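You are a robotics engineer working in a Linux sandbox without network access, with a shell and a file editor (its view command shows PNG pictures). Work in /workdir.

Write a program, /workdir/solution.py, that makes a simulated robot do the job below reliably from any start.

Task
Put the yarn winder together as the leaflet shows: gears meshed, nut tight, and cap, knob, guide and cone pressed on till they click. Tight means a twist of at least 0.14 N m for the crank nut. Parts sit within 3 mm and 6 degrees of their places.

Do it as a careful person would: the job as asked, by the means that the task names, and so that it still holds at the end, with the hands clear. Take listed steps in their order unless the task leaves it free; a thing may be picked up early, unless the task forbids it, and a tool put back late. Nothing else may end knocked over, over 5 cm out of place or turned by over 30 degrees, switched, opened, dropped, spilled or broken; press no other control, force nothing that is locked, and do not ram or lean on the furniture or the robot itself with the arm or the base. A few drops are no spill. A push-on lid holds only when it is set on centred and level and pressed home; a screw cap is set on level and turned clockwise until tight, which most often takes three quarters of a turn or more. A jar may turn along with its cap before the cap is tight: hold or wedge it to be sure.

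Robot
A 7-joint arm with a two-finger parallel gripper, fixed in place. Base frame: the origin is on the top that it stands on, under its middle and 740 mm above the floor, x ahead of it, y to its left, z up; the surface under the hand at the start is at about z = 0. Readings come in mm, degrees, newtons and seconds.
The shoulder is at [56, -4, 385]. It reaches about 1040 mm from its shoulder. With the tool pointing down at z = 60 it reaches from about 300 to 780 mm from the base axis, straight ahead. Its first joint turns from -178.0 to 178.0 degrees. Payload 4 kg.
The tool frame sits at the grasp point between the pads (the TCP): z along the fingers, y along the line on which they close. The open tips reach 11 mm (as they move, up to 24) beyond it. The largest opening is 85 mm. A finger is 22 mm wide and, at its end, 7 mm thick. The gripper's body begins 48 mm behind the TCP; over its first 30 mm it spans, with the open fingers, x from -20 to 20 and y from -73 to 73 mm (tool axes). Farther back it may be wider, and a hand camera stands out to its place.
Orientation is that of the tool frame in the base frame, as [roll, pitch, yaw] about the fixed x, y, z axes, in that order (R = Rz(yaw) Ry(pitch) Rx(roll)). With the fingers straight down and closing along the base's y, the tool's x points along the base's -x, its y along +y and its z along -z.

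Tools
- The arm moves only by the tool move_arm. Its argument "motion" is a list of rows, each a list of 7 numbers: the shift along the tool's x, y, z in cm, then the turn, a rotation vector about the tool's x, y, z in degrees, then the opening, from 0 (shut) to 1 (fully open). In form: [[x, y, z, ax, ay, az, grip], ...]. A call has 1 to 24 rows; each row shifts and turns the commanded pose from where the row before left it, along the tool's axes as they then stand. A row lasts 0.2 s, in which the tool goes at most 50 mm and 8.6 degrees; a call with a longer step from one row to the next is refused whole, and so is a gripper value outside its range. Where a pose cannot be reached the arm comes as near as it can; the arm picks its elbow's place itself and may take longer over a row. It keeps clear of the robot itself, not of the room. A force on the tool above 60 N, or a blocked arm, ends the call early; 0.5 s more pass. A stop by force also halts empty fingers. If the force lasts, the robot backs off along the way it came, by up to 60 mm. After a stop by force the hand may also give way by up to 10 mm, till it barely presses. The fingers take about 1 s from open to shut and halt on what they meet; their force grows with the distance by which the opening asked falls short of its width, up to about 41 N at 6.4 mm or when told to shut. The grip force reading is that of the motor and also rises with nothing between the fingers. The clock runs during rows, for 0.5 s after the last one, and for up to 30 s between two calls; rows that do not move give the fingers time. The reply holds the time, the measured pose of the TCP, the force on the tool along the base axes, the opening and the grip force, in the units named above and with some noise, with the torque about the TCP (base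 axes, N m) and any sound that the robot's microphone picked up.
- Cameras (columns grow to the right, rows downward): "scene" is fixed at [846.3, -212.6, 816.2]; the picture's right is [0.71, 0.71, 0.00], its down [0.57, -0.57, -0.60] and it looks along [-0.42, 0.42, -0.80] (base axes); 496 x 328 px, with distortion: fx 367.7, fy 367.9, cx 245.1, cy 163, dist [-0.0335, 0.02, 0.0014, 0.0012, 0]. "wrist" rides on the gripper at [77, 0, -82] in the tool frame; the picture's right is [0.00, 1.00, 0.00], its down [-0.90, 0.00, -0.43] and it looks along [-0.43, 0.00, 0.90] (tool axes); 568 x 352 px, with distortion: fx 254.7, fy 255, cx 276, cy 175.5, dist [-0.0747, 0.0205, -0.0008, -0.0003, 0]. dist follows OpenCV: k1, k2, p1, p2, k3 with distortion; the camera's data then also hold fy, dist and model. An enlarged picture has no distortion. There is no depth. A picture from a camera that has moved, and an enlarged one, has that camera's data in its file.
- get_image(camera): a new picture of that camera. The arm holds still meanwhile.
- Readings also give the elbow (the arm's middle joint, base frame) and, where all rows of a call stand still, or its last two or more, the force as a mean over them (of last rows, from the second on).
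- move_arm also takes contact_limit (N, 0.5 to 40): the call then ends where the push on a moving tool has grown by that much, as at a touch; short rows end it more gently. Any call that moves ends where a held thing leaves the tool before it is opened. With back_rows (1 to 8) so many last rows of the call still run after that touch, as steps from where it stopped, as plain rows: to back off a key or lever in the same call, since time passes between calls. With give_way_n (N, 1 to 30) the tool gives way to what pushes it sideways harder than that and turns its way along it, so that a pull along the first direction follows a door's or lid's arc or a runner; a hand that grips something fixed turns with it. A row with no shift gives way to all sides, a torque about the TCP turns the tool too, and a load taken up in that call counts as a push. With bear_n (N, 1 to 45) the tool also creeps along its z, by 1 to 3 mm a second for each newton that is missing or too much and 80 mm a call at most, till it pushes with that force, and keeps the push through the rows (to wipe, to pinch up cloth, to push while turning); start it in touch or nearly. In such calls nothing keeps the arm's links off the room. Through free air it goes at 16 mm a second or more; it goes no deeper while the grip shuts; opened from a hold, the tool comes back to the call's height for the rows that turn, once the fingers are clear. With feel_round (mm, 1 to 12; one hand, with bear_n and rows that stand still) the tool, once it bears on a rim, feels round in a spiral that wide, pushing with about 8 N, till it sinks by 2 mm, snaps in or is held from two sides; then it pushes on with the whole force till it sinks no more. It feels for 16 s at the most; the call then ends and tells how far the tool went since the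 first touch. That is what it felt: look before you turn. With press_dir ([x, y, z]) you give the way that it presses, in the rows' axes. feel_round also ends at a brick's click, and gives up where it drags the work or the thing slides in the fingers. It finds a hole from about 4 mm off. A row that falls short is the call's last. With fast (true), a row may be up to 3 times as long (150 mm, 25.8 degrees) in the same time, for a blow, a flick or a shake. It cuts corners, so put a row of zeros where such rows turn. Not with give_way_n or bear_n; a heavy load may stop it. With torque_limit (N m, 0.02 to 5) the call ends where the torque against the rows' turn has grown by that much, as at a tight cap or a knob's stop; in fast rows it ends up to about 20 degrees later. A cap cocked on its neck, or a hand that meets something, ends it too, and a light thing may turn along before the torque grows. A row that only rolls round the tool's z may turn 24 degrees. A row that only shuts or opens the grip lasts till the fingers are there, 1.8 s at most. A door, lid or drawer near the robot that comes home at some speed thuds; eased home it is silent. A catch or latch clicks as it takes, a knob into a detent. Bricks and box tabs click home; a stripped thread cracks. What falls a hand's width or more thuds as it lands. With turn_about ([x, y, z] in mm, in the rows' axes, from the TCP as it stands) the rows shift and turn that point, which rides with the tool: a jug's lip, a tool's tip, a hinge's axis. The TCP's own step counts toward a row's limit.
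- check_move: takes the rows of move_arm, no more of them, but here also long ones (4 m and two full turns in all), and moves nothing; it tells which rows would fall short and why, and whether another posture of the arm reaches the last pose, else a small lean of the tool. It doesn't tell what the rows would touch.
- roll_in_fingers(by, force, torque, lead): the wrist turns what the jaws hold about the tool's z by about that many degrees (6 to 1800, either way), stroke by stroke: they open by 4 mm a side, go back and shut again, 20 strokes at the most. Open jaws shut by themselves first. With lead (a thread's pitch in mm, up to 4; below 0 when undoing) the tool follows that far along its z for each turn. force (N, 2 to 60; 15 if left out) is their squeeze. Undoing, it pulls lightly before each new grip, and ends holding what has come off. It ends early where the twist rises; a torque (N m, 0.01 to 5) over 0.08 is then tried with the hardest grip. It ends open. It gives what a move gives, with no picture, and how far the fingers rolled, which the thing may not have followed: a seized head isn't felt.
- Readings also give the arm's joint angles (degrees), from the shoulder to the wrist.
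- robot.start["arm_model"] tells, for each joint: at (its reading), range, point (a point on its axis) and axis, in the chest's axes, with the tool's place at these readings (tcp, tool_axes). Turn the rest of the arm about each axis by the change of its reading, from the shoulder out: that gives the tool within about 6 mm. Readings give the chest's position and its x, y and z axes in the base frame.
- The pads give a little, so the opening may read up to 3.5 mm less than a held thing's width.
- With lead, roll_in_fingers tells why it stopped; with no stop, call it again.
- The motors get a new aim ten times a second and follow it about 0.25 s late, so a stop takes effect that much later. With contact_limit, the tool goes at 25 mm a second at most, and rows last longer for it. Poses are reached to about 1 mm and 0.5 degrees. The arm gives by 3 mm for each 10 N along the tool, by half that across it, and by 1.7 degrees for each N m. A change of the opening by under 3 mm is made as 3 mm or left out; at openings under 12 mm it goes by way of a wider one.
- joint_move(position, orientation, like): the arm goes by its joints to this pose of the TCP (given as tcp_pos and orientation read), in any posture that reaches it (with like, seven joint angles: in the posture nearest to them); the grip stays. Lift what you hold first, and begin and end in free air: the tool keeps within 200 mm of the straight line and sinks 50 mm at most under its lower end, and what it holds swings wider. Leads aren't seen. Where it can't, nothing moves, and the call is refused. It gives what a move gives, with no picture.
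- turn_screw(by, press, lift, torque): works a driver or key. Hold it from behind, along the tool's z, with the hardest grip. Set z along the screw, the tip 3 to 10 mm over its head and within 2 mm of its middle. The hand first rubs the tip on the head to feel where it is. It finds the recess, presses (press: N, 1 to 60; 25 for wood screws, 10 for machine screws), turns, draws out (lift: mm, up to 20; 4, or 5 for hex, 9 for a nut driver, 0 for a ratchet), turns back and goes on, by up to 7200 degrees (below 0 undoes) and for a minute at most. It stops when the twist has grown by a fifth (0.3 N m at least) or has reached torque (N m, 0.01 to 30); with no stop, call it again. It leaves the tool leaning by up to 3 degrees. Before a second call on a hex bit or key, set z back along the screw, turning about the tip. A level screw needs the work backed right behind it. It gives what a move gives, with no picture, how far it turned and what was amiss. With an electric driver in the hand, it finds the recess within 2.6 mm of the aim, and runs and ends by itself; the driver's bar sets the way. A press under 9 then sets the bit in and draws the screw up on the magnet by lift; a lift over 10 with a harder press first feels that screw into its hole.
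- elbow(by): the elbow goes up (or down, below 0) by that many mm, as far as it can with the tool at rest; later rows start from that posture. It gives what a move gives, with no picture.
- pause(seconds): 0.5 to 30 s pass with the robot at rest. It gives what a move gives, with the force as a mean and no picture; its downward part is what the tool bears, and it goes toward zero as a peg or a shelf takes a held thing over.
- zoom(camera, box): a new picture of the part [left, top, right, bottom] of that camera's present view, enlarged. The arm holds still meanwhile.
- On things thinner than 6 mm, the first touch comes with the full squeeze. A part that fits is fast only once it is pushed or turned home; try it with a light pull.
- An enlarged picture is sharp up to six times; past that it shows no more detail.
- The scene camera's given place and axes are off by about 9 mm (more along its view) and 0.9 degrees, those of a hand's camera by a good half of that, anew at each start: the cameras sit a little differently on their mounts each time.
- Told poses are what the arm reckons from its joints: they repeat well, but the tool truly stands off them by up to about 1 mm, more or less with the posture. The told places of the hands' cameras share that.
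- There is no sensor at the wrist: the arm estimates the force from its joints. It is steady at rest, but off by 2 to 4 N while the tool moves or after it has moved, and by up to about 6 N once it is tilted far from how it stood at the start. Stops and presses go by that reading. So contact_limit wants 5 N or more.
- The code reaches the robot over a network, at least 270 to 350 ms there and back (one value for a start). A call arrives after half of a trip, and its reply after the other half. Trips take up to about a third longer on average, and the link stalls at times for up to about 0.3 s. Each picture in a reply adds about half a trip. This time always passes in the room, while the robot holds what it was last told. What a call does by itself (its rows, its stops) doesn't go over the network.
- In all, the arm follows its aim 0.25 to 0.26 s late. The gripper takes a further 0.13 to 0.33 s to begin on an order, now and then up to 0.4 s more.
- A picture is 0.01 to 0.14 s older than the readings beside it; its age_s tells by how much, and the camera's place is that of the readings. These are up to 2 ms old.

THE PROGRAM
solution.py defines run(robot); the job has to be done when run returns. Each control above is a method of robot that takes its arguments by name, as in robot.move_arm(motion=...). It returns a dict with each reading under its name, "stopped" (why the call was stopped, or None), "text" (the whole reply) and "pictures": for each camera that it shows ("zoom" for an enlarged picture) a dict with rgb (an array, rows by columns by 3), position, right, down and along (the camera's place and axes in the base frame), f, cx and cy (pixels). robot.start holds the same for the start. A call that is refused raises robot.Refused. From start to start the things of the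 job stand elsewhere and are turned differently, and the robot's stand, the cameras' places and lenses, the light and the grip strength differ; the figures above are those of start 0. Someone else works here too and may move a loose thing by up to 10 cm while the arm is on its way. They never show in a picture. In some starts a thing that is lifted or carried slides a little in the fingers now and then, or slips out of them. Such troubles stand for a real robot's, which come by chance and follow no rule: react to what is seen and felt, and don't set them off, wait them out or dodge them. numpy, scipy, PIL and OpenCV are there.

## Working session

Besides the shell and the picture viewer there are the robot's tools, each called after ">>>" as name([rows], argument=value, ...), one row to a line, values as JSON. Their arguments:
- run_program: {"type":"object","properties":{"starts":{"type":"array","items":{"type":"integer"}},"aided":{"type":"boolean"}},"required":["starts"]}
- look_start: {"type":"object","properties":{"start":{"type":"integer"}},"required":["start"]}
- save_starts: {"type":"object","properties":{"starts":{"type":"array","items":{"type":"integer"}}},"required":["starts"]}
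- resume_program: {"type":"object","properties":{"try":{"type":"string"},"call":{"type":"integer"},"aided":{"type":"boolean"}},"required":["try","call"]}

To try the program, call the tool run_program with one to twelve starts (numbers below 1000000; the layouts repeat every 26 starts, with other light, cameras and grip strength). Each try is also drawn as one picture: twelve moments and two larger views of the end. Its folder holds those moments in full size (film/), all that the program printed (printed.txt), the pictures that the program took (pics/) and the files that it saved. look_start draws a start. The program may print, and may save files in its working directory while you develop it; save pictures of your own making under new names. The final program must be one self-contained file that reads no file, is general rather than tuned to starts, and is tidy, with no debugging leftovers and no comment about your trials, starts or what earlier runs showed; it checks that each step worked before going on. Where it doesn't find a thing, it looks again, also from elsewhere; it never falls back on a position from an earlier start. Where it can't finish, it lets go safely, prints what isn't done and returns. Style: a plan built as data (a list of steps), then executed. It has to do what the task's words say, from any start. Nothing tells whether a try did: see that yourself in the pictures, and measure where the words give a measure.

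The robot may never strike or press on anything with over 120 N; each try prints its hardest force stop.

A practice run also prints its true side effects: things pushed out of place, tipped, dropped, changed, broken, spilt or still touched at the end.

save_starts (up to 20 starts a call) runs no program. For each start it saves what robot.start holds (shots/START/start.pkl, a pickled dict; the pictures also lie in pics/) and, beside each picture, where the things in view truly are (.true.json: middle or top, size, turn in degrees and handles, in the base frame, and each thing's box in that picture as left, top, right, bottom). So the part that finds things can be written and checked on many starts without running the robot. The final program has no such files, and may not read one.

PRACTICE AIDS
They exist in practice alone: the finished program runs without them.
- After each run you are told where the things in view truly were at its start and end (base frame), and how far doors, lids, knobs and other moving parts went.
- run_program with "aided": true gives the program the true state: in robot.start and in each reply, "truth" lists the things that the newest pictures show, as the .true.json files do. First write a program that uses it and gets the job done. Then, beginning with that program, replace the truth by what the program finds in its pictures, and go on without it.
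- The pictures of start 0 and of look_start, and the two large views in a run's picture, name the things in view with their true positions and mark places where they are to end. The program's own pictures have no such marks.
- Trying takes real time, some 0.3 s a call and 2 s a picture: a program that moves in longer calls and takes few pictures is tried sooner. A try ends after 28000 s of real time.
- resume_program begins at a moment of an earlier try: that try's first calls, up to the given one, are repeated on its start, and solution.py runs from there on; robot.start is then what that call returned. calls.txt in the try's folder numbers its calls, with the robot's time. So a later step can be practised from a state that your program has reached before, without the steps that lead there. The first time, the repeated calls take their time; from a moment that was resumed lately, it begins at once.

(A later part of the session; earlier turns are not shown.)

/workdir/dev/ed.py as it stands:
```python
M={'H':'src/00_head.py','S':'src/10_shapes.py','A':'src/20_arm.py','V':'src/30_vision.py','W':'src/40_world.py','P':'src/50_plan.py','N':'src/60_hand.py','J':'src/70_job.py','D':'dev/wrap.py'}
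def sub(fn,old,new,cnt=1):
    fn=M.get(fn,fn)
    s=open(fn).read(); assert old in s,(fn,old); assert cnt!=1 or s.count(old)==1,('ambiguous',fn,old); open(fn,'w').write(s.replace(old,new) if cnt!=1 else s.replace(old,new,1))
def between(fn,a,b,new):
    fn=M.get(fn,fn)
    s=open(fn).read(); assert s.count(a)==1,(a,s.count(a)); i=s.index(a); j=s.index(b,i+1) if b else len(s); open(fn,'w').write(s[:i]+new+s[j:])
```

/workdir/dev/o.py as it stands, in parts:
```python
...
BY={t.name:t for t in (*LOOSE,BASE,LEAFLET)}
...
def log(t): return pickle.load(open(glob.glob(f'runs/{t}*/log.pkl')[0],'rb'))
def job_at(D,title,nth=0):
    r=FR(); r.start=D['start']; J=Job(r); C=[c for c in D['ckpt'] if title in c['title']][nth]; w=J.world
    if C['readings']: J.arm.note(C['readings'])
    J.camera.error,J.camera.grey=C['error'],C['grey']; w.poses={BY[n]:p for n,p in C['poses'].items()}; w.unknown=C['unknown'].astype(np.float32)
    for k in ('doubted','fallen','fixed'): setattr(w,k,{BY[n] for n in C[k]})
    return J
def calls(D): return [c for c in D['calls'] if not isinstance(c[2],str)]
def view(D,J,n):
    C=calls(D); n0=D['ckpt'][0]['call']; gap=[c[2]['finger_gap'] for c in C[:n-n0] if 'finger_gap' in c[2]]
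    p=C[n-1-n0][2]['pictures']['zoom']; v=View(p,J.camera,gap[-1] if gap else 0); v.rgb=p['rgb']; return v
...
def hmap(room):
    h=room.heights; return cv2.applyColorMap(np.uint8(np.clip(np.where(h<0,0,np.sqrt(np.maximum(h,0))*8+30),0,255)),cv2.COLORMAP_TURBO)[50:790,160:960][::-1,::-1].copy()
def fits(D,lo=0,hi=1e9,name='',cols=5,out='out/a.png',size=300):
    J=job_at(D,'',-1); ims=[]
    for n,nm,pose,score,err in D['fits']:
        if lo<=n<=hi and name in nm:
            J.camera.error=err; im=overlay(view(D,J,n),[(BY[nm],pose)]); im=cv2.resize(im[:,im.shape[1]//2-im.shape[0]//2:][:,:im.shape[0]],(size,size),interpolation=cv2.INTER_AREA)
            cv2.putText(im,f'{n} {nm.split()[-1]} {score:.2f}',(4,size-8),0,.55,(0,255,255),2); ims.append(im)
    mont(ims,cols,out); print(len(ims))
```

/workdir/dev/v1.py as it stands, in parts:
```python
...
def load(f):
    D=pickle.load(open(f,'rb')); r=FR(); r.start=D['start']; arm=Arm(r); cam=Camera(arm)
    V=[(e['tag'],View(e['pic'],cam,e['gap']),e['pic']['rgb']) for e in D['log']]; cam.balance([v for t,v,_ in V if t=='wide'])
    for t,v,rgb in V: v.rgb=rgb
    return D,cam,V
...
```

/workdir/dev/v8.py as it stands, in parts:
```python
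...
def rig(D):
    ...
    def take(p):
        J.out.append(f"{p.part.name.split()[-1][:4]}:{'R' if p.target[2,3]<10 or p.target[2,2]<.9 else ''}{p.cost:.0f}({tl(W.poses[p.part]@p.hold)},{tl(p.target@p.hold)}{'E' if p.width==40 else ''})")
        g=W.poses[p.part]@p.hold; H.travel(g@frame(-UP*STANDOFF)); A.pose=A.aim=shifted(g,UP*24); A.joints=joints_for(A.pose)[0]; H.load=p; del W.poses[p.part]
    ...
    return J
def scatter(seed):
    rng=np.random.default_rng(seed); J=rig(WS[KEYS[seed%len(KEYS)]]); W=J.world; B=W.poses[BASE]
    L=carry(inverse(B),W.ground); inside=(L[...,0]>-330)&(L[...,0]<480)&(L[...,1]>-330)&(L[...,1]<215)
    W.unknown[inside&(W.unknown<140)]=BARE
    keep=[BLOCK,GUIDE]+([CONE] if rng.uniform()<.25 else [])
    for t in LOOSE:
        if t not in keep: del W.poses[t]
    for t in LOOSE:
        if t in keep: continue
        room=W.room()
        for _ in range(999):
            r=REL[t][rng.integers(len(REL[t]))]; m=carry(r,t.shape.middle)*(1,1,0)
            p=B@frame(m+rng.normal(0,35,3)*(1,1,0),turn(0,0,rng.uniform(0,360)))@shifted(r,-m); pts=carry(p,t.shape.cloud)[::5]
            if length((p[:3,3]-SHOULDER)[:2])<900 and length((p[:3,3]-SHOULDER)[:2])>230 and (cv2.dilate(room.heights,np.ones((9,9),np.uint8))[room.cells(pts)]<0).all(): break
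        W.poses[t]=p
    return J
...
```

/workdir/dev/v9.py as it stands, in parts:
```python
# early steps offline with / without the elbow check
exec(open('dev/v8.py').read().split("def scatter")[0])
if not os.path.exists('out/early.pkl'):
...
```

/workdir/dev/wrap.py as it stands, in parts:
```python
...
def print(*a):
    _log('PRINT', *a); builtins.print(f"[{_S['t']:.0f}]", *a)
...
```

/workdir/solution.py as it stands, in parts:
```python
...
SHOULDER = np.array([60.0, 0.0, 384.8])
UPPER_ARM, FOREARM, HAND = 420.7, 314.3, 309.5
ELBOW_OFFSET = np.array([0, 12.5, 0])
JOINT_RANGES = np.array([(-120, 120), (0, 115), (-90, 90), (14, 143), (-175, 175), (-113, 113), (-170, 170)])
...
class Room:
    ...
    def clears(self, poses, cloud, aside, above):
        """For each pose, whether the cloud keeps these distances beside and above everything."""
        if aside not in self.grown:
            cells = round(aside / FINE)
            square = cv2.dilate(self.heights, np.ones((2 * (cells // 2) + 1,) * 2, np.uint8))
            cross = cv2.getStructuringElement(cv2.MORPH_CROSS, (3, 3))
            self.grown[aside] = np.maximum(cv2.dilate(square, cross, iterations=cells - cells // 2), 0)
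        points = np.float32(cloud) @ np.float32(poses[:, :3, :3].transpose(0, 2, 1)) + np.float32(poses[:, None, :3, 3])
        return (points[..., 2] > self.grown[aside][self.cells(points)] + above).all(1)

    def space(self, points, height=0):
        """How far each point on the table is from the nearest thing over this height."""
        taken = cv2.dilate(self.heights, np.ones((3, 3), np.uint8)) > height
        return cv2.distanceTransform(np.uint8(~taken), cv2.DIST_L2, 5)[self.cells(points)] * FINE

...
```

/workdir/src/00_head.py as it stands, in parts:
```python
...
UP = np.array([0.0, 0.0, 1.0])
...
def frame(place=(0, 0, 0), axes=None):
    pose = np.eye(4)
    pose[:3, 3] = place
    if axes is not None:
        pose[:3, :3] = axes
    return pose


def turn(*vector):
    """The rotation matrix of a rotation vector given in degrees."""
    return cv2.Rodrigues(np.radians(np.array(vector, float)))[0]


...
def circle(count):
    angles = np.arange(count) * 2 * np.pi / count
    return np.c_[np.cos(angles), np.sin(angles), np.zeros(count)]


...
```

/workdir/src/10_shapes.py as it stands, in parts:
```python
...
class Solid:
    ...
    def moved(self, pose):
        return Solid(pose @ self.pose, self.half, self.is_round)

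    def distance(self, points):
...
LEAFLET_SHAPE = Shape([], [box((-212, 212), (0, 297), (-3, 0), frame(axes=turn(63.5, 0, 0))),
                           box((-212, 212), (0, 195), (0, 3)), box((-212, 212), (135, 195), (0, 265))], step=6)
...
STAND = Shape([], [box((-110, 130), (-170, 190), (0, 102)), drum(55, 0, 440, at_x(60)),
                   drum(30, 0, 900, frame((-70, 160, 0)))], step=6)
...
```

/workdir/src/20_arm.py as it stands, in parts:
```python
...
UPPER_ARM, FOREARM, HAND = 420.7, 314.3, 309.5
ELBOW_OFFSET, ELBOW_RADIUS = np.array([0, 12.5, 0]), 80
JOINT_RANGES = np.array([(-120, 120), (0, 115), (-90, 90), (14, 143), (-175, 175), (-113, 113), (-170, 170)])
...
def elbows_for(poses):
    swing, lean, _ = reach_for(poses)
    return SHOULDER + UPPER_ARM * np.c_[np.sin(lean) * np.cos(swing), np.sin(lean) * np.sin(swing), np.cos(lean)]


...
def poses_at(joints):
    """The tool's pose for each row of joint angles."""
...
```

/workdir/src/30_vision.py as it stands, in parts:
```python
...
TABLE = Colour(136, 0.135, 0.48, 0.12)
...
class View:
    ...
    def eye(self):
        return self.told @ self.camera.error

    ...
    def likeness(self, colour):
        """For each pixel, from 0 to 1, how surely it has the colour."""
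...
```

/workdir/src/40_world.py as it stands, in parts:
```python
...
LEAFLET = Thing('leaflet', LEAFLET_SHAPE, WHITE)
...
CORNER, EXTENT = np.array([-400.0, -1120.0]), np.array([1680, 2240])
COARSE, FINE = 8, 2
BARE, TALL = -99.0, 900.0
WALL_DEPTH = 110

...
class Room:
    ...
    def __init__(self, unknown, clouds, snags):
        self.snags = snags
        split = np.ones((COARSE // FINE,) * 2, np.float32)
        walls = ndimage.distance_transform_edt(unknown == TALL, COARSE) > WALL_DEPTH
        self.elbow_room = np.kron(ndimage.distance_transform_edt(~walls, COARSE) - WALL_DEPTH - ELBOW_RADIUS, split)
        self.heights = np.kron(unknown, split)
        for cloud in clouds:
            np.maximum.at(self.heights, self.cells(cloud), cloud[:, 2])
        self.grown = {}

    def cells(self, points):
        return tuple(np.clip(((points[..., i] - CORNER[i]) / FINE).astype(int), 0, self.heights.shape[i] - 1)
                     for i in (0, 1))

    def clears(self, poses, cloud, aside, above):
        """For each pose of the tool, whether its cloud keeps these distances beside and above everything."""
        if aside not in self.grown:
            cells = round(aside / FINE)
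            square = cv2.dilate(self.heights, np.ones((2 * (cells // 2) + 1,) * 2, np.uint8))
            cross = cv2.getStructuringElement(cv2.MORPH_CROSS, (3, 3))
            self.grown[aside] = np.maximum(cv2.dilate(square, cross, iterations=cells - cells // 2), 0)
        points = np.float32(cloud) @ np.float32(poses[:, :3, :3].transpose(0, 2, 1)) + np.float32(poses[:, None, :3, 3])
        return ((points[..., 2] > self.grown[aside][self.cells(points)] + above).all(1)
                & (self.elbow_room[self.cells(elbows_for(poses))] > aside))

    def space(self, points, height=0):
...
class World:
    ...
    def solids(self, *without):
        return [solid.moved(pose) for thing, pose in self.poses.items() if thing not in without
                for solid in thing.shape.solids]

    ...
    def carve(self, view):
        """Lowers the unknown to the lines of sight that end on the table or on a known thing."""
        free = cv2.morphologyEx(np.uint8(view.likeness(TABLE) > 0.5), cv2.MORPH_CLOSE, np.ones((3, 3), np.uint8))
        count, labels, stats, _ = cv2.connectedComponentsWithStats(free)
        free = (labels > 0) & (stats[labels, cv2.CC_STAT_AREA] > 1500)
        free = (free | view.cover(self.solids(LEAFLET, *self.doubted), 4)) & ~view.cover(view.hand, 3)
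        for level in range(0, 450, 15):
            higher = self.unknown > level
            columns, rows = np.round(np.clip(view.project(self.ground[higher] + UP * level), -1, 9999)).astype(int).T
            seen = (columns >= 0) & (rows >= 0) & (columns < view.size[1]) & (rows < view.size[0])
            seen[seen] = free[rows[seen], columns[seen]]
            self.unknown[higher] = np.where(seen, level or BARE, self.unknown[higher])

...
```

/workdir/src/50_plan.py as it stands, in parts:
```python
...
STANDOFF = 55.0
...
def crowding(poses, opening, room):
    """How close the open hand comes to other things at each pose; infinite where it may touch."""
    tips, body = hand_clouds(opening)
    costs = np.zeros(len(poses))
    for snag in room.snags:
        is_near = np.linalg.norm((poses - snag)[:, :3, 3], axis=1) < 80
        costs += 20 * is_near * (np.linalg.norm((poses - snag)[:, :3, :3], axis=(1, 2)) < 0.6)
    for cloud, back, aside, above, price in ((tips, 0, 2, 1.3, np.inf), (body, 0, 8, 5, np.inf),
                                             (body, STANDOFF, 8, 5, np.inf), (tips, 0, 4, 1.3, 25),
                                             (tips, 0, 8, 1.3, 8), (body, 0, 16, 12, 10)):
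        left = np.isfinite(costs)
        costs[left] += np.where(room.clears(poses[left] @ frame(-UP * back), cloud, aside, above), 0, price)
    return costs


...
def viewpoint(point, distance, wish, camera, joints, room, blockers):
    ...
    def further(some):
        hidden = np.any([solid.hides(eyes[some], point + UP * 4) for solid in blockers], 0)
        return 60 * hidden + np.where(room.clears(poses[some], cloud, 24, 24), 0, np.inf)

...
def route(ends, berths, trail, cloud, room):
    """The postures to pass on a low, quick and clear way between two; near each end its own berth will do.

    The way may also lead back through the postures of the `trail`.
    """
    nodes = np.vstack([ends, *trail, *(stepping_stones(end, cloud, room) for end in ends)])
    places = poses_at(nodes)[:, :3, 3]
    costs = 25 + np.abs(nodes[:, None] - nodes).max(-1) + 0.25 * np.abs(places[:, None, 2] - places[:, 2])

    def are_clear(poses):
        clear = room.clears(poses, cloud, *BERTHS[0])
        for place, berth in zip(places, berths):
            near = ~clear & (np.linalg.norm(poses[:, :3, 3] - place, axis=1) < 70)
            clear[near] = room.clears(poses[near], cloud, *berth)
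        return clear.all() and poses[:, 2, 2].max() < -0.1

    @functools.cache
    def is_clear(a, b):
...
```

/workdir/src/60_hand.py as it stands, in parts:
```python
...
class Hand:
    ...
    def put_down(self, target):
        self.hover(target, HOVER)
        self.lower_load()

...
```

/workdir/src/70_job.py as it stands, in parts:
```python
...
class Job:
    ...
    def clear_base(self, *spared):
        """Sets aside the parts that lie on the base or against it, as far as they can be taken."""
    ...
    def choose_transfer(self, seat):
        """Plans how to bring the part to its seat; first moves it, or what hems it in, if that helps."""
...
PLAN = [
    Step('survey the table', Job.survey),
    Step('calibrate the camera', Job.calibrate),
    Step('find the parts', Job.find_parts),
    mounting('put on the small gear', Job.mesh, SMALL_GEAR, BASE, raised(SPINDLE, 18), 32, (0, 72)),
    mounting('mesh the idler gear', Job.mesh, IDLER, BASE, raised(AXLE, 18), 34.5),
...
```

View /workdir/runs/030_start85/film.png

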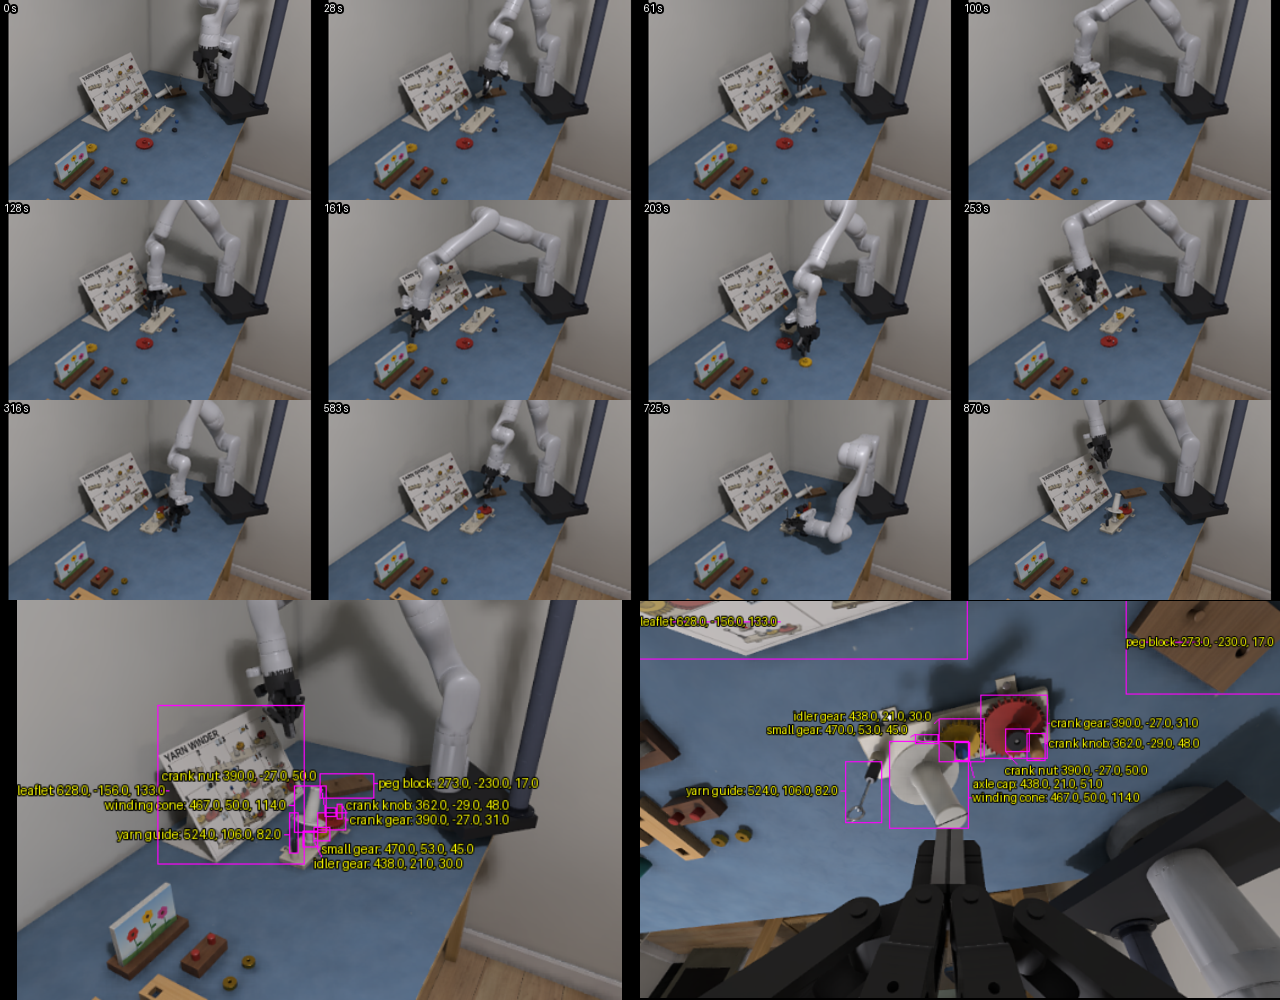

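```bash
cd /workdir; cat > /tmp/t2.py <<'E'
exec(open('dev/o.py').read())
import os
if not os.path.exists('out/elb.pkl'):
    X={}
    for f in sorted(glob.glob('runs/02[234]_*/log.pkl')+glob.glob('runs/030_*/log.pkl')):
        D=pickle.load(open(f,'rb')); C=calls(D); s=int(f.split('start')[1].split('/')[0])
        X[s]=dict(start=D['start'],ckpt=D['ckpt'],el=[(i+1,c[2]['elbow'],c[2]['tcp_pos'],c[2]['orientation']) for i,c in enumerate(C) if 'elbow' in c[2]])
    pickle.dump(X,open('out/elb.pkl','wb'))
X=pickle.load(open('out/elb.pkl','rb'))
ims=[]
for s in sorted(X,key=lambda s:s%26):
    D=X[s]; res=[]
    for k,C in enumerate(D['ckpt'][1:-1]):
        nxt=D['ckpt'][k+2]
        J=job_at(dict(start=D['start'],ckpt=[nxt if k else C]),''); W=J.world
        out = W.ground - SHOULDER
        radius, ahead = np.hypot(out[..., 0], out[..., 1]), out[..., 0] > 0.25 * np.abs(out[..., 1])
        unknown = np.where(radius < np.where(ahead, 490, 230), np.minimum(W.unknown, 300), W.unknown)
        unknown[STAND.solids[0].distance(W.ground) < 12] = BARE
        if LEAFLET in W.poses: unknown[LEAFLET_SHAPE.solids[1].moved(W.poses[LEAFLET]).distance(W.ground) < 14] = BARE
        d=ndimage.distance_transform_edt(unknown<TALL,COARSE)
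        for n,e,p,o in D['el']:
            if C['call']<n<=nxt['call']:
                pose=frame(p,Rotation.from_euler('xyz',o,degrees=True).as_matrix()); m=elbows_for(pose[None])[0]
                res.append((d[tuple(((m[:2]-CORNER)/COARSE).astype(int))],n,C['title'][-6:],m.round(),np.array(e).round()))
    res.sort(key=lambda r:r[0]); print(s,s%26,[round(r[0]) for r in res[:8]],res[0][1:])
E
OMP_NUM_THREADS=1 python3 /tmp/t2.py
```

```text
0 0 [74, 74, 76, 79, 87, 102, 102, 118] (105, 'r gear', array([ 60., 262., 714.]), array([ 67., 261., 714.]))
78 0 [0, 58, 61, 61, 69, 69, 69, 69] (252, ' guide', array([-33., 368., 567.]), array([ -9., 373., 566.]))
104 0 [79, 79, 82, 82, 87, 96, 120, 126] (103, 'r gear', array([ 64., 261., 715.]), array([ 67., 261., 715.]))
1 1 [149, 165, 165, 165, 182, 182, 185, 185] (276, ' guide', array([425., -73., 580.]), array([428., -63., 580.]))
2 2 [142, 142, 149, 158, 162, 166, 179, 182] (12, 'camera', array([248., 189., 710.]), array([256., 182., 710.]))
80 2 [148, 149, 149, 154, 175, 177, 179, 183] (246, ' guide', array([106., 368., 584.]), array([122., 366., 584.]))
3 3 [8, 56, 56, 57, 57, 57, 57, 57] (249, ' guide', array([ 44., 372., 580.]), array([ 63., 373., 580.]))
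107 3 [85, 125, 125, 136, 154, 154, 158, 158] (244, ' guide', array([ 464., -117.,  399.]), array([475., -71., 397.]))
4 4 [23, 23, 57, 64, 72, 72, 72, 72] (146, 'he nut', array([131., 253., 714.]), array([143., 249., 713.]))
82 4 [18, 18, 47, 56, 56, 66, 66, 66] (161, 'he nut', array([132., 251., 715.]), array([143., 248., 715.]))
5 5 [18, 24, 24, 24, 25, 25, 25, 74] (137, 'k gear', array([ 50., 345., 625.]), array([ 65., 345., 625.]))
6 6 [149, 152, 153, 154, 165, 165, 173, 173] (207, ' guide', array([476., -55., 349.]), array([474., -68., 348.]))
136 6 [149, 149, 171, 171, 171, 171, 171, 171] (224, ' guide', array([420., -80., 588.]), array([423., -65., 588.]))
7 7 [108, 122, 147, 147, 147, 147, 153, 153] (245, 'e knob', array([ 176., -357.,  575.]), array([ 206., -347.,  573.]))
85 7 [45, 51, 57, 57, 57, 62, 62, 62] (243, 'e knob', array([ 143., -411.,  419.]), array([ 181., -402.,  417.]))
8 8 [40, 43, 43, 43, 43, 43, 58, 62] (269, ' guide', array([-71., 345., 588.]), array([-50., 352., 587.]))
112 8 [144, 144, 155, 168, 168, 169, 169, 169] (17, 'camera', array([256., 217., 687.]), array([262., 212., 687.]))
9 9 [88, 88, 105, 107, 107, 112, 120, 120] (104, 'r gear', array([178., 298., 658.]), array([184., 295., 658.]))
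10 10 [151, 151, 177, 185, 185, 186, 192, 193] (16, 'camera', array([237., 146., 737.]), array([241., 141., 737.]))
88 10 [109, 109, 144, 144, 152, 159, 159, 159] (37, ' parts', array([ 70., 183., 764.]), array([ 78., 182., 764.]))
11 11 [84, 102, 102, 136, 136, 136, 136, 136] (247, ' guide', array([-17., 363., 584.]), array([  6., 367., 583.]))
12 12 [29, 36, 91, 93, 125, 125, 126, 129] (69, ' parts', array([112., 235., 730.]), array([121., 233., 730.]))
13 13 [134, 155, 155, 155, 158, 158, 158, 158] (236, 'e knob', array([ 316., -319.,  482.]), array([ 306., -328.,  481.]))
91 13 [150, 155, 155, 172, 172, 172, 172, 172] (260, 'e knob', array([ 340., -309.,  436.]), array([ 334., -316.,  436.]))
14 14 [61, 74, 91, 99, 104, 104, 104, 104] (292, ' guide', array([ 35., 276., 701.]), array([ 37., 276., 702.]))
92 14 [69, 91, 91, 91, 91, 91, 97, 97] (265, ' guide', array([ 40., 368., 588.]), array([ 61., 369., 587.]))
15 15 [101, 142, 142, 142, 142, 154, 155, 159] (256, ' guide', array([102., 370., 580.]), array([127., 367., 579.]))
16 16 [89, 89, 121, 121, 126, 126, 128, 128] (124, 'k gear', array([ 97., 285., 692.]), array([108., 284., 692.]))
17 17 [136, 140, 144, 144, 144, 144, 148, 148] (97, 'r gear', array([ 254., -234.,  676.]), array([ 247., -240.,  676.]))
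18 18 [58, 109, 111, 111, 113, 113, 113, 113] (257, ' guide', array([106., 368., 583.]), array([131., 365., 582.]))
19 19 [126, 126, 137, 140, 157, 157, 157, 157] (81, 'r gear', array([ 76., 180., 765.]), array([ 90., 179., 764.]))
20 20 [142, 144, 144, 144, 150, 150, 158, 158] (239, 'e knob', array([469., -71., 454.]), array([467., -83., 454.]))
21 21 [97, 105, 122, 124, 124, 124, 136, 136] (214, 'e knob', array([251., 349., 522.]), array([264., 342., 522.]))
125 21 [80, 88, 112, 112, 112, 120, 120, 120] (239, 'e knob', array([220., 318., 609.]), array([232., 312., 608.]))
99 21 [96, 99, 105, 121, 122, 122, 129, 129] (262, 'e knob', array([ 172., -363.,  565.]), array([ 184., -360.,  565.]))
22 22 [43, 64, 64, 68, 68, 68, 68, 72] (258, ' guide', array([ 80., 367., 589.]), array([ 90., 367., 588.]))
23 23 [140, 148, 152, 153, 153, 162, 162, 162] (197, 'e knob', array([250., 216., 692.]), array([235., 229., 692.]))
101 23 [115, 137, 137, 144, 144, 144, 144, 144] (215, 'e knob', array([ 297., -329.,  497.]), array([ 293., -332.,  496.]))
24 24 [32, 32, 80, 96, 96, 104, 104, 104] (11, 'camera', array([ 119., -193.,  754.]), array([ 113., -195.,  754.]))
25 25 [79, 102, 102, 119, 119, 134, 137, 142] (288, ' guide', array([ 459., -124.,  435.]), array([471., -77., 432.]))
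129 25 [40, 43, 43, 43, 43, 43, 43, 51] (304, ' guide', array([-19., 364., 581.]), array([  3., 368., 581.]))
```

```bash
cd /workdir; sed -i 's/d=ndimage.distance_transform_edt(unknown<TALL,COARSE)/d=ndimage.distance_transform_edt((unknown<TALL)|(out@W.poses[BASE][:3,1]<0),COARSE)/; s/print(s,s%26,/res[0][0]<130 and print(s,s%26,round(heading(W.poses[BASE][:3,1])),/' /tmp/t2.py; OMP_NUM_THREADS=1 python3 /tmp/t2.py
```

```text
0 0 90 [74, 74, 76, 79, 87, 102, 102, 118] (105, 'r gear', array([ 60., 262., 714.]), array([ 67., 261., 714.]))
78 0 90 [0, 58, 61, 61, 69, 69, 69, 69] (252, ' guide', array([-33., 368., 567.]), array([ -9., 373., 566.]))
104 0 91 [79, 79, 82, 82, 87, 96, 120, 126] (103, 'r gear', array([ 64., 261., 715.]), array([ 67., 261., 715.]))
3 3 90 [8, 56, 56, 57, 57, 57, 57, 57] (249, ' guide', array([ 44., 372., 580.]), array([ 63., 373., 580.]))
107 3 91 [125, 125, 154, 158, 158, 164, 165, 168] (12, 'camera', array([206., 150., 750.]), array([206., 151., 750.]))
4 4 90 [23, 23, 57, 64, 72, 72, 72, 72] (146, 'he nut', array([131., 253., 714.]), array([143., 249., 713.]))
82 4 90 [18, 18, 47, 56, 56, 66, 66, 66] (161, 'he nut', array([132., 251., 715.]), array([143., 248., 715.]))
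5 5 90 [18, 24, 24, 24, 25, 25, 25, 74] (137, 'k gear', array([ 50., 345., 625.]), array([ 65., 345., 625.]))
7 7 -45 [108, 147, 147, 147, 147, 153, 153, 153] (245, 'e knob', array([ 176., -357.,  575.]), array([ 206., -347.,  573.]))
85 7 -45 [45, 51, 57, 57, 57, 62, 62, 62] (243, 'e knob', array([ 143., -411.,  419.]), array([ 181., -402.,  417.]))
8 8 90 [40, 43, 43, 43, 43, 43, 58, 62] (269, ' guide', array([-71., 345., 588.]), array([-50., 352., 587.]))
9 9 90 [88, 88, 105, 107, 107, 112, 120, 120] (104, 'r gear', array([178., 298., 658.]), array([184., 295., 658.]))
88 10 90 [109, 109, 221, 225, 225, 256, 260, 260] (37, ' parts', array([ 70., 183., 764.]), array([ 78., 182., 764.]))
11 11 90 [84, 102, 102, 136, 136, 136, 136, 136] (247, ' guide', array([-17., 363., 584.]), array([  6., 367., 583.]))
12 12 90 [29, 36, 91, 93, 125, 125, 126, 129] (69, ' parts', array([112., 235., 730.]), array([121., 233., 730.]))
14 14 90 [61, 91, 99, 104, 104, 104, 104, 105] (292, ' guide', array([ 35., 276., 701.]), array([ 37., 276., 702.]))
92 14 90 [69, 91, 91, 91, 91, 91, 97, 97] (265, ' guide', array([ 40., 368., 588.]), array([ 61., 369., 587.]))
15 15 90 [101, 142, 142, 154, 155, 159, 159, 162] (256, ' guide', array([102., 370., 580.]), array([127., 367., 579.]))
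16 16 90 [89, 89, 121, 121, 126, 126, 128, 128] (124, 'k gear', array([ 97., 285., 692.]), array([108., 284., 692.]))
18 18 90 [58, 109, 111, 111, 113, 113, 113, 113] (257, ' guide', array([106., 368., 583.]), array([131., 365., 582.]))
19 19 90 [126, 126, 165, 165, 175, 180, 201, 201] (81, 'r gear', array([ 76., 180., 765.]), array([ 90., 179., 764.]))
99 21 -45 [96, 142, 142, 142, 142, 142, 147, 147] (262, 'e knob', array([ 172., -363.,  565.]), array([ 184., -360.,  565.]))
22 22 90 [43, 64, 64, 68, 68, 68, 68, 72] (258, ' guide', array([ 80., 367., 589.]), array([ 90., 367., 588.]))
24 24 -1 [32, 32, 104, 104, 122, 122, 161, 253] (11, 'camera', array([ 119., -193.,  754.]), array([ 113., -195.,  754.]))
25 25 90 [102, 102, 119, 119, 142, 151, 151, 151] (11, 'camera', array([179., 156., 757.]), array([185., 152., 757.]))
129 25 90 [40, 43, 43, 43, 43, 43, 43, 51] (304, ' guide', array([-19., 364., 581.]), array([  3., 368., 581.]))
```

```bash
cd /workdir; cat > /tmp/t3.py <<'E'
exec(open('dev/o.py').read())
X=pickle.load(open('out/elb.pkl','rb'))
ims=[]
for s in (78,3,4,5,8,129,24,85,99,22,14,13):
    D=X[s]; J=job_at(dict(start=D['start'],ckpt=[[c for c in D['ckpt'] if 'knob' in c['title']][0]]),''); W=J.world
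    room=W.room(); unknown=room.heights[::4,::4]
    walls=cv2.blur(np.float32(unknown==TALL),(27,27))>0.45
    d=np.kron(ndimage.distance_transform_edt(~walls,COARSE),np.ones((4,4)))
    im=hmap(room); f=lambda m:m[50:790,160:960][::-1,::-1]
    im[f((d>0)&(d<10))]=(255,255,255); im[f(np.abs(room.elbow_room+80)<5)]=(255,0,255)
    mn=[]
    for n,e,p,o in D['el']:
        pose=frame(p,Rotation.from_euler('xyz',o,degrees=True).as_matrix()); m=elbows_for(pose[None])[0]; c=room.cells(m); mn.append(round(d[c]))
        cv2.circle(im,(959-int(c[1]),789-int(c[0])),4,(0,255,255),-1)
    im=cv2.resize(im[250:,50:750],None,fx=.6,fy=.6,interpolation=cv2.INTER_AREA); cv2.putText(im,f'{s} {min(mn)}',(5,25),0,.8,(0,255,0),2); ims.append(im)
mont(ims,3,'out/a.png')
E
OMP_NUM_THREADS=1 python3 /tmp/t3.py
```

```text
(no output)
```

View /workdir/out/a.png

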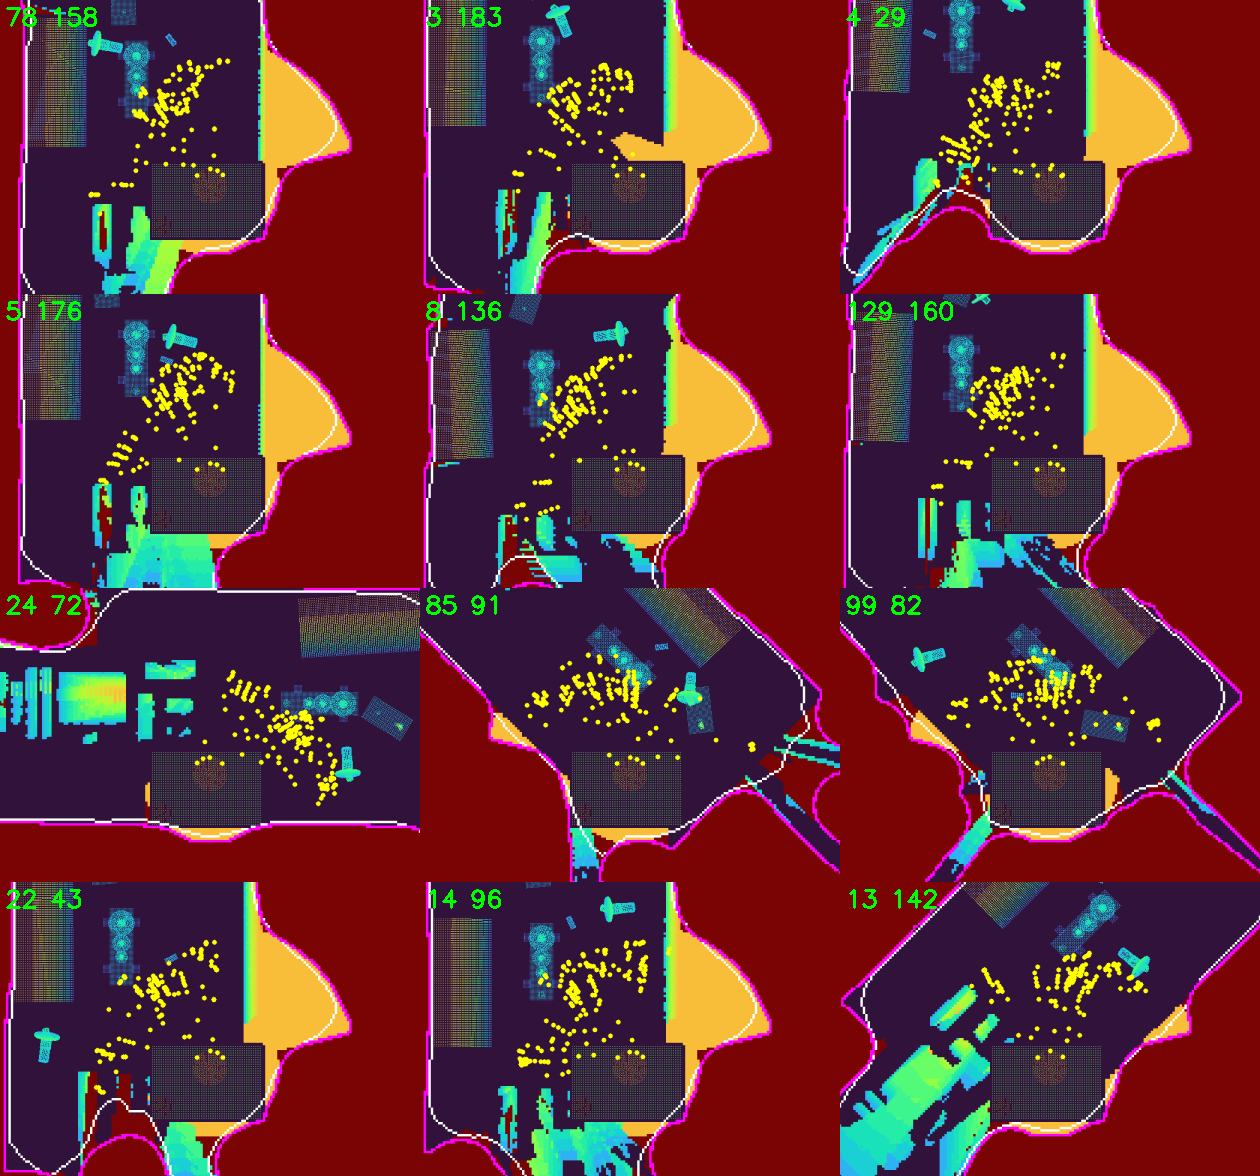

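```bash
cd /workdir; cat > /tmp/t4.py <<'E'
exec(open('dev/o.py').read())
ims=[]
for t in ('030_start85','030_start99'):
    D=log(t); J=job_at(D,'small gear'); C=calls(D); k=0
    for n,c in enumerate(C,1):
        if c[0]=='zoom' and c[1]['box'][2]-c[1]['box'][0]>560 and k<6:
            v=view(D,J,n); k+=1
            axes = turn(0, 0, TABLE.hue)[:2, :2].astype(np.float32)
            along, across = cv2.split(cv2.transform(v.chroma - v.camera.grey, axes.T))
            im=v.rgb[:,:,::-1].copy(); like=v.likeness(TABLE)>.5
            o=im.copy(); o[like]=(0,160,0); o[like&(along<.2)]=(0,255,255); o[like&(along<.17)]=(0,0,255)
            if k in(1,2,3): ims+= [cv2.resize(np.hstack([im,o]),(640,198),interpolation=cv2.INTER_AREA)]
mont([ims[i] for i in (0,3,1,4,2,5)],2,'out/a.png')
E
OMP_NUM_THREADS=1 python3 /tmp/t4.py
```

```text
(no output)
```

View /workdir/out/a.png

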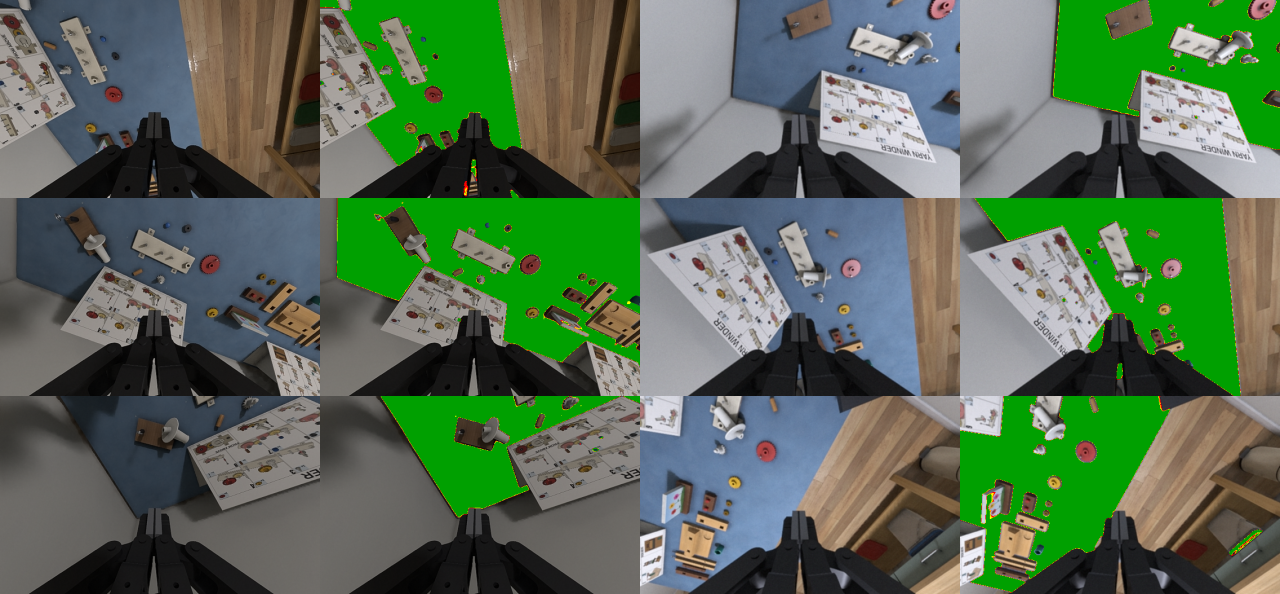

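```bash
cd /workdir; python3 - <<'E'
import sys; sys.path.insert(0,'dev')
from ed import *
sub('W',"self.elbow_room[self.cells(elbows_for(poses))] > aside","self.elbow_room[self.cells(elbows_for(poses))] > above")
sub('W','''        """Lowers the unknown to the lines of sight that end on the table or on a known thing."""''','''        """Lowers the unknown to the steep lines of sight that end on the table or on a known thing."""''')
sub('W','''        for level in range(0, 450, 15):
            higher = self.unknown > level
''','''        steep = np.linalg.norm(self.ground - view.eye[:3, 3], axis=-1) < 2 * view.eye[2, 3]
        for level in range(0, 450, 15):
            higher = steep & (self.unknown > level)
''')
E
cat > /tmp/t5.py <<'E'
exec(open('dev/o.py').read())
ims=[]
for t in ('030_start85','030_start99','024_start82'):
    D=log(t); J=job_at(D,'small gear'); C=calls(D); W=J.world; W.unknown[:]=TALL; last=[c for c in D['ckpt'] if 'knob' in c['title']][0]
    for n,c in enumerate(C,1):
        if c[0]=='zoom' and c[1]['box'][2]-c[1]['box'][0]>560 and n<last['call']:
            K=[k for k in D['ckpt'][3:] if k['call']<=n] or D['ckpt'][3:4]
            W.poses={BY[a]:p for a,p in K[-1]['poses'].items()}; W.carve(view(D,J,n))
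    for w in (job_at(D,'knob').world,W):
        room=w.room(); im=hmap(room); m=(room.elbow_room<0)[50:790,160:960][::-1,::-1]; im[m]=im[m]//2; ims.append(cv2.resize(im,None,fx=.53,fy=.53,interpolation=cv2.INTER_AREA))
    if '85' in t: pickle.dump(W.unknown,open('/tmp/u85.pkl','wb'))
mont(ims[::2]+ims[1::2],3,'out/a.png')
E
OMP_NUM_THREADS=1 python3 /tmp/t5.py
```

```text
(no output)
```

View /workdir/out/a.png

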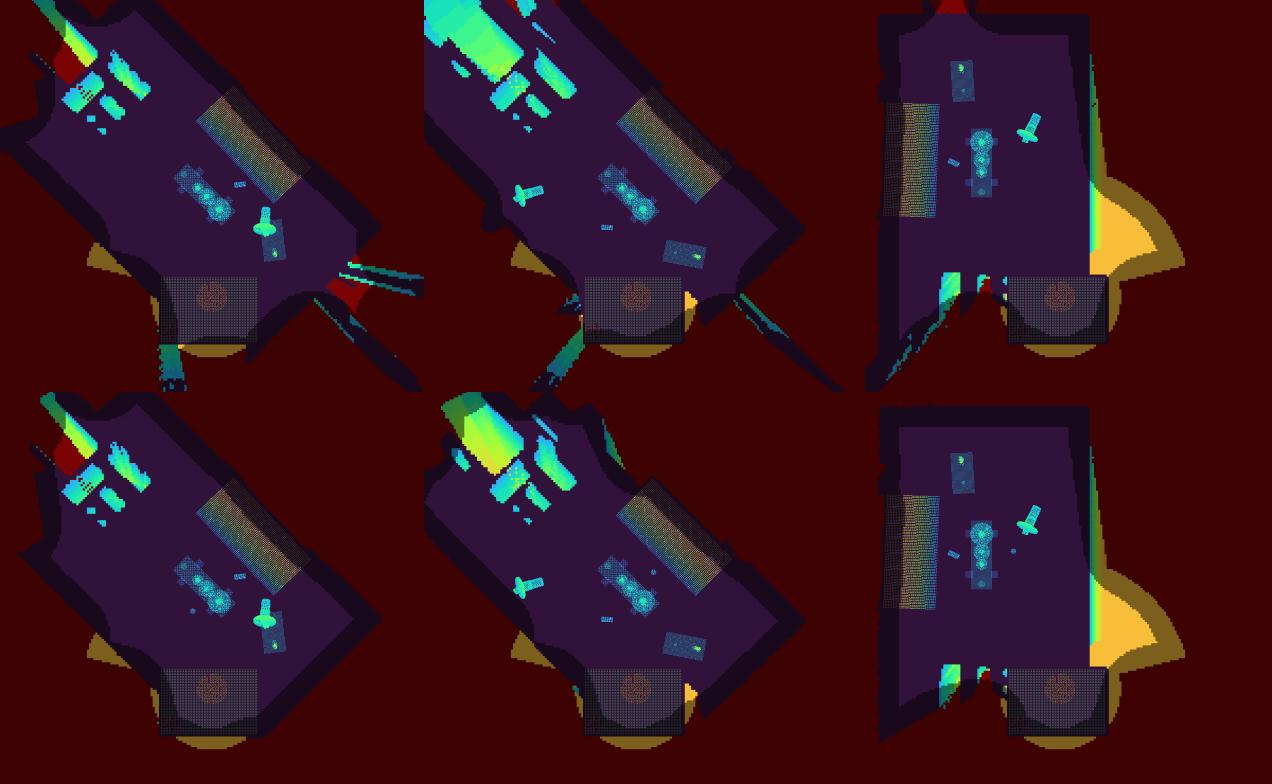

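```bash
cd /workdir; python3 - <<'E'
import sys; sys.path.insert(0,'dev')
from ed import *
sub('W','''        return ((points[..., 2] > self.grown[aside][self.cells(points)] + above).all(1)
                & (self.elbow_room[self.cells(elbows_for(poses))] > above))
''','''        return (points[..., 2] > self.grown[aside][self.cells(points)] + above).all(1)

    def cramp(self, poses):
        """For each pose of the tool, the cost of the elbow coming close to a wall."""
        return 5 * np.maximum(ELBOW_BERTH - self.wall_distance[self.cells(elbows_for(poses))], 0)
''')
sub('W',"self.elbow_room = np.kron(ndimage.distance_transform_edt(~walls, COARSE) - WALL_DEPTH - ELBOW_RADIUS, split)","self.wall_distance = np.kron(ndimage.distance_transform_edt(~walls, COARSE) - WALL_DEPTH, split)")
sub('W',"WALL_DEPTH = 110","WALL_DEPTH, ELBOW_BERTH = 110, 100")
sub('A',"ELBOW_OFFSET, ELBOW_RADIUS = np.array([0, 12.5, 0]), 80","ELBOW_OFFSET = np.array([0, 12.5, 0])")
sub('P','''    costs = np.zeros(len(poses))
    for snag in room.snags:''','''    costs = np.maximum(room.cramp(poses), room.cramp(poses @ frame(-UP * STANDOFF)), dtype=float)
    for snag in room.snags:''')
sub('P',"return 60 * hidden + np.where(","return 60 * hidden + room.cramp(poses[some]) + np.where(")
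sub('P','''0.25 * np.abs(places[:, None, 2] - places[:, 2])
''','''0.25 * np.abs(places[:, None, 2] - places[:, 2])
    costs += room.cramp(poses_at(nodes))
''')
E
cat > /tmp/t1.py <<'E'
exec(open('dev/v8.py').read().split("def scatter")[0])
def mount(J,seat):
    J.clear_base(seat.part); T=J.choose_transfer(seat); J.hand.take(T); J.hand.put_down(T.target,seat.entry+15)
U=pickle.load(open('/tmp/u85.pkl','rb'))
for t in ('030_start85','030_start99','030_start125','02[234]_start7','02[234]_start21'):
  D=log(t) if 'start7' not in t else pickle.load(open(glob.glob('runs/02[234]_start7/log.pkl')[0],'rb'))
  for R in (-999,100):
    ELBOW_BERTH=R
    C=[c for c in D['ckpt'] if 'knob' in c['title']]
    J=rig(dict(start=D['start'],ckpt=C[:1])); W=J.world
    W.unknown[U==TALL]=TALL
    E=[]
    old=J.arm.swing
    def sw(p,j): E.append(p); return old(p,j)
    J.arm.swing=sw; op=J.hand.put_down
    def put(*a): op(*a); E.append(J.arm.pose); E.append(J.arm.pose@frame(UP*STANDOFF))
    J.hand.put_down=put
    for st in PLAN[9:]:
        mount(J,st.arguments[0]); W.fixed.add(st.arguments[0].part)
    room=W.room(); print(t,R,J.out,np.sort(room.wall_distance[room.cells(elbows_for(np.array(E)))])[:4])
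E
OMP_NUM_THREADS=1 python3 /tmp/t1.py
```

```text
030_start85 -999 ['knob:84(18,72)', 'guid:64(54,54)', 'cone:R125(17,1)', 'cone:47(44,60)'] [ -2.37  59.71  59.71 138.9 ]
030_start85 100 ['knob:R104(10,5E)', 'knob:76(36,54)', 'guid:64(54,54)', 'cone:R125(17,1)', 'cone:47(44,60)'] [127.59 144.62 161.53 161.53]
030_start99 -999 ['knob:R70(36,54)', 'knob:21(0,0)', 'guid:23(54,54)', 'cone:52(53,62)'] [ 97.69 101.81 103.47 138.9 ]
030_start99 100 ['knob:R70(36,54)', 'knob:21(0,0)', 'guid:23(54,54)', 'cone:52(53,62)'] [ 97.69 101.81 103.47 138.9 ]
030_start125 -999 ['knob:R71(36,54)', 'knob:20(0,0)', 'guid:23(54,54)', 'cone:52(53,62)'] [ 86.12 101.81 128.66 132.12]
030_start125 100 ['knob:R73(36,54)', 'knob:18(0,0)', 'guid:23(54,54)', 'cone:52(53,62)'] [101.81 138.9  142.98 148.24]
02[234]_start7 -999 ['knob:R99(0,0)', 'knob:73(27,63)', 'guid:57(72,72)', 'cone:R124(15,1)', 'cone:47(44,60)'] [ 20.23  82.33  88.07 124.2 ]
02[234]_start7 100 ['knob:R119(0,15E)', 'knob:80(36,54)', 'guid:57(72,72)', 'cone:R124(15,1)', 'cone:47(44,60)'] [124.2  127.59 138.9  153.88]
02[234]_start21 -999 ['knob:R72(36,54)', 'knob:20(0,0)', 'guid:23(54,54)', 'cone:55(53,62)'] [ 86.12  87.91 101.81 132.12]
02[234]_start21 100 ['knob:R73(36,54)', 'knob:18(0,0)', 'guid:23(54,54)', 'cone:55(53,62)'] [101.81 138.9  141.21 148.24]
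```

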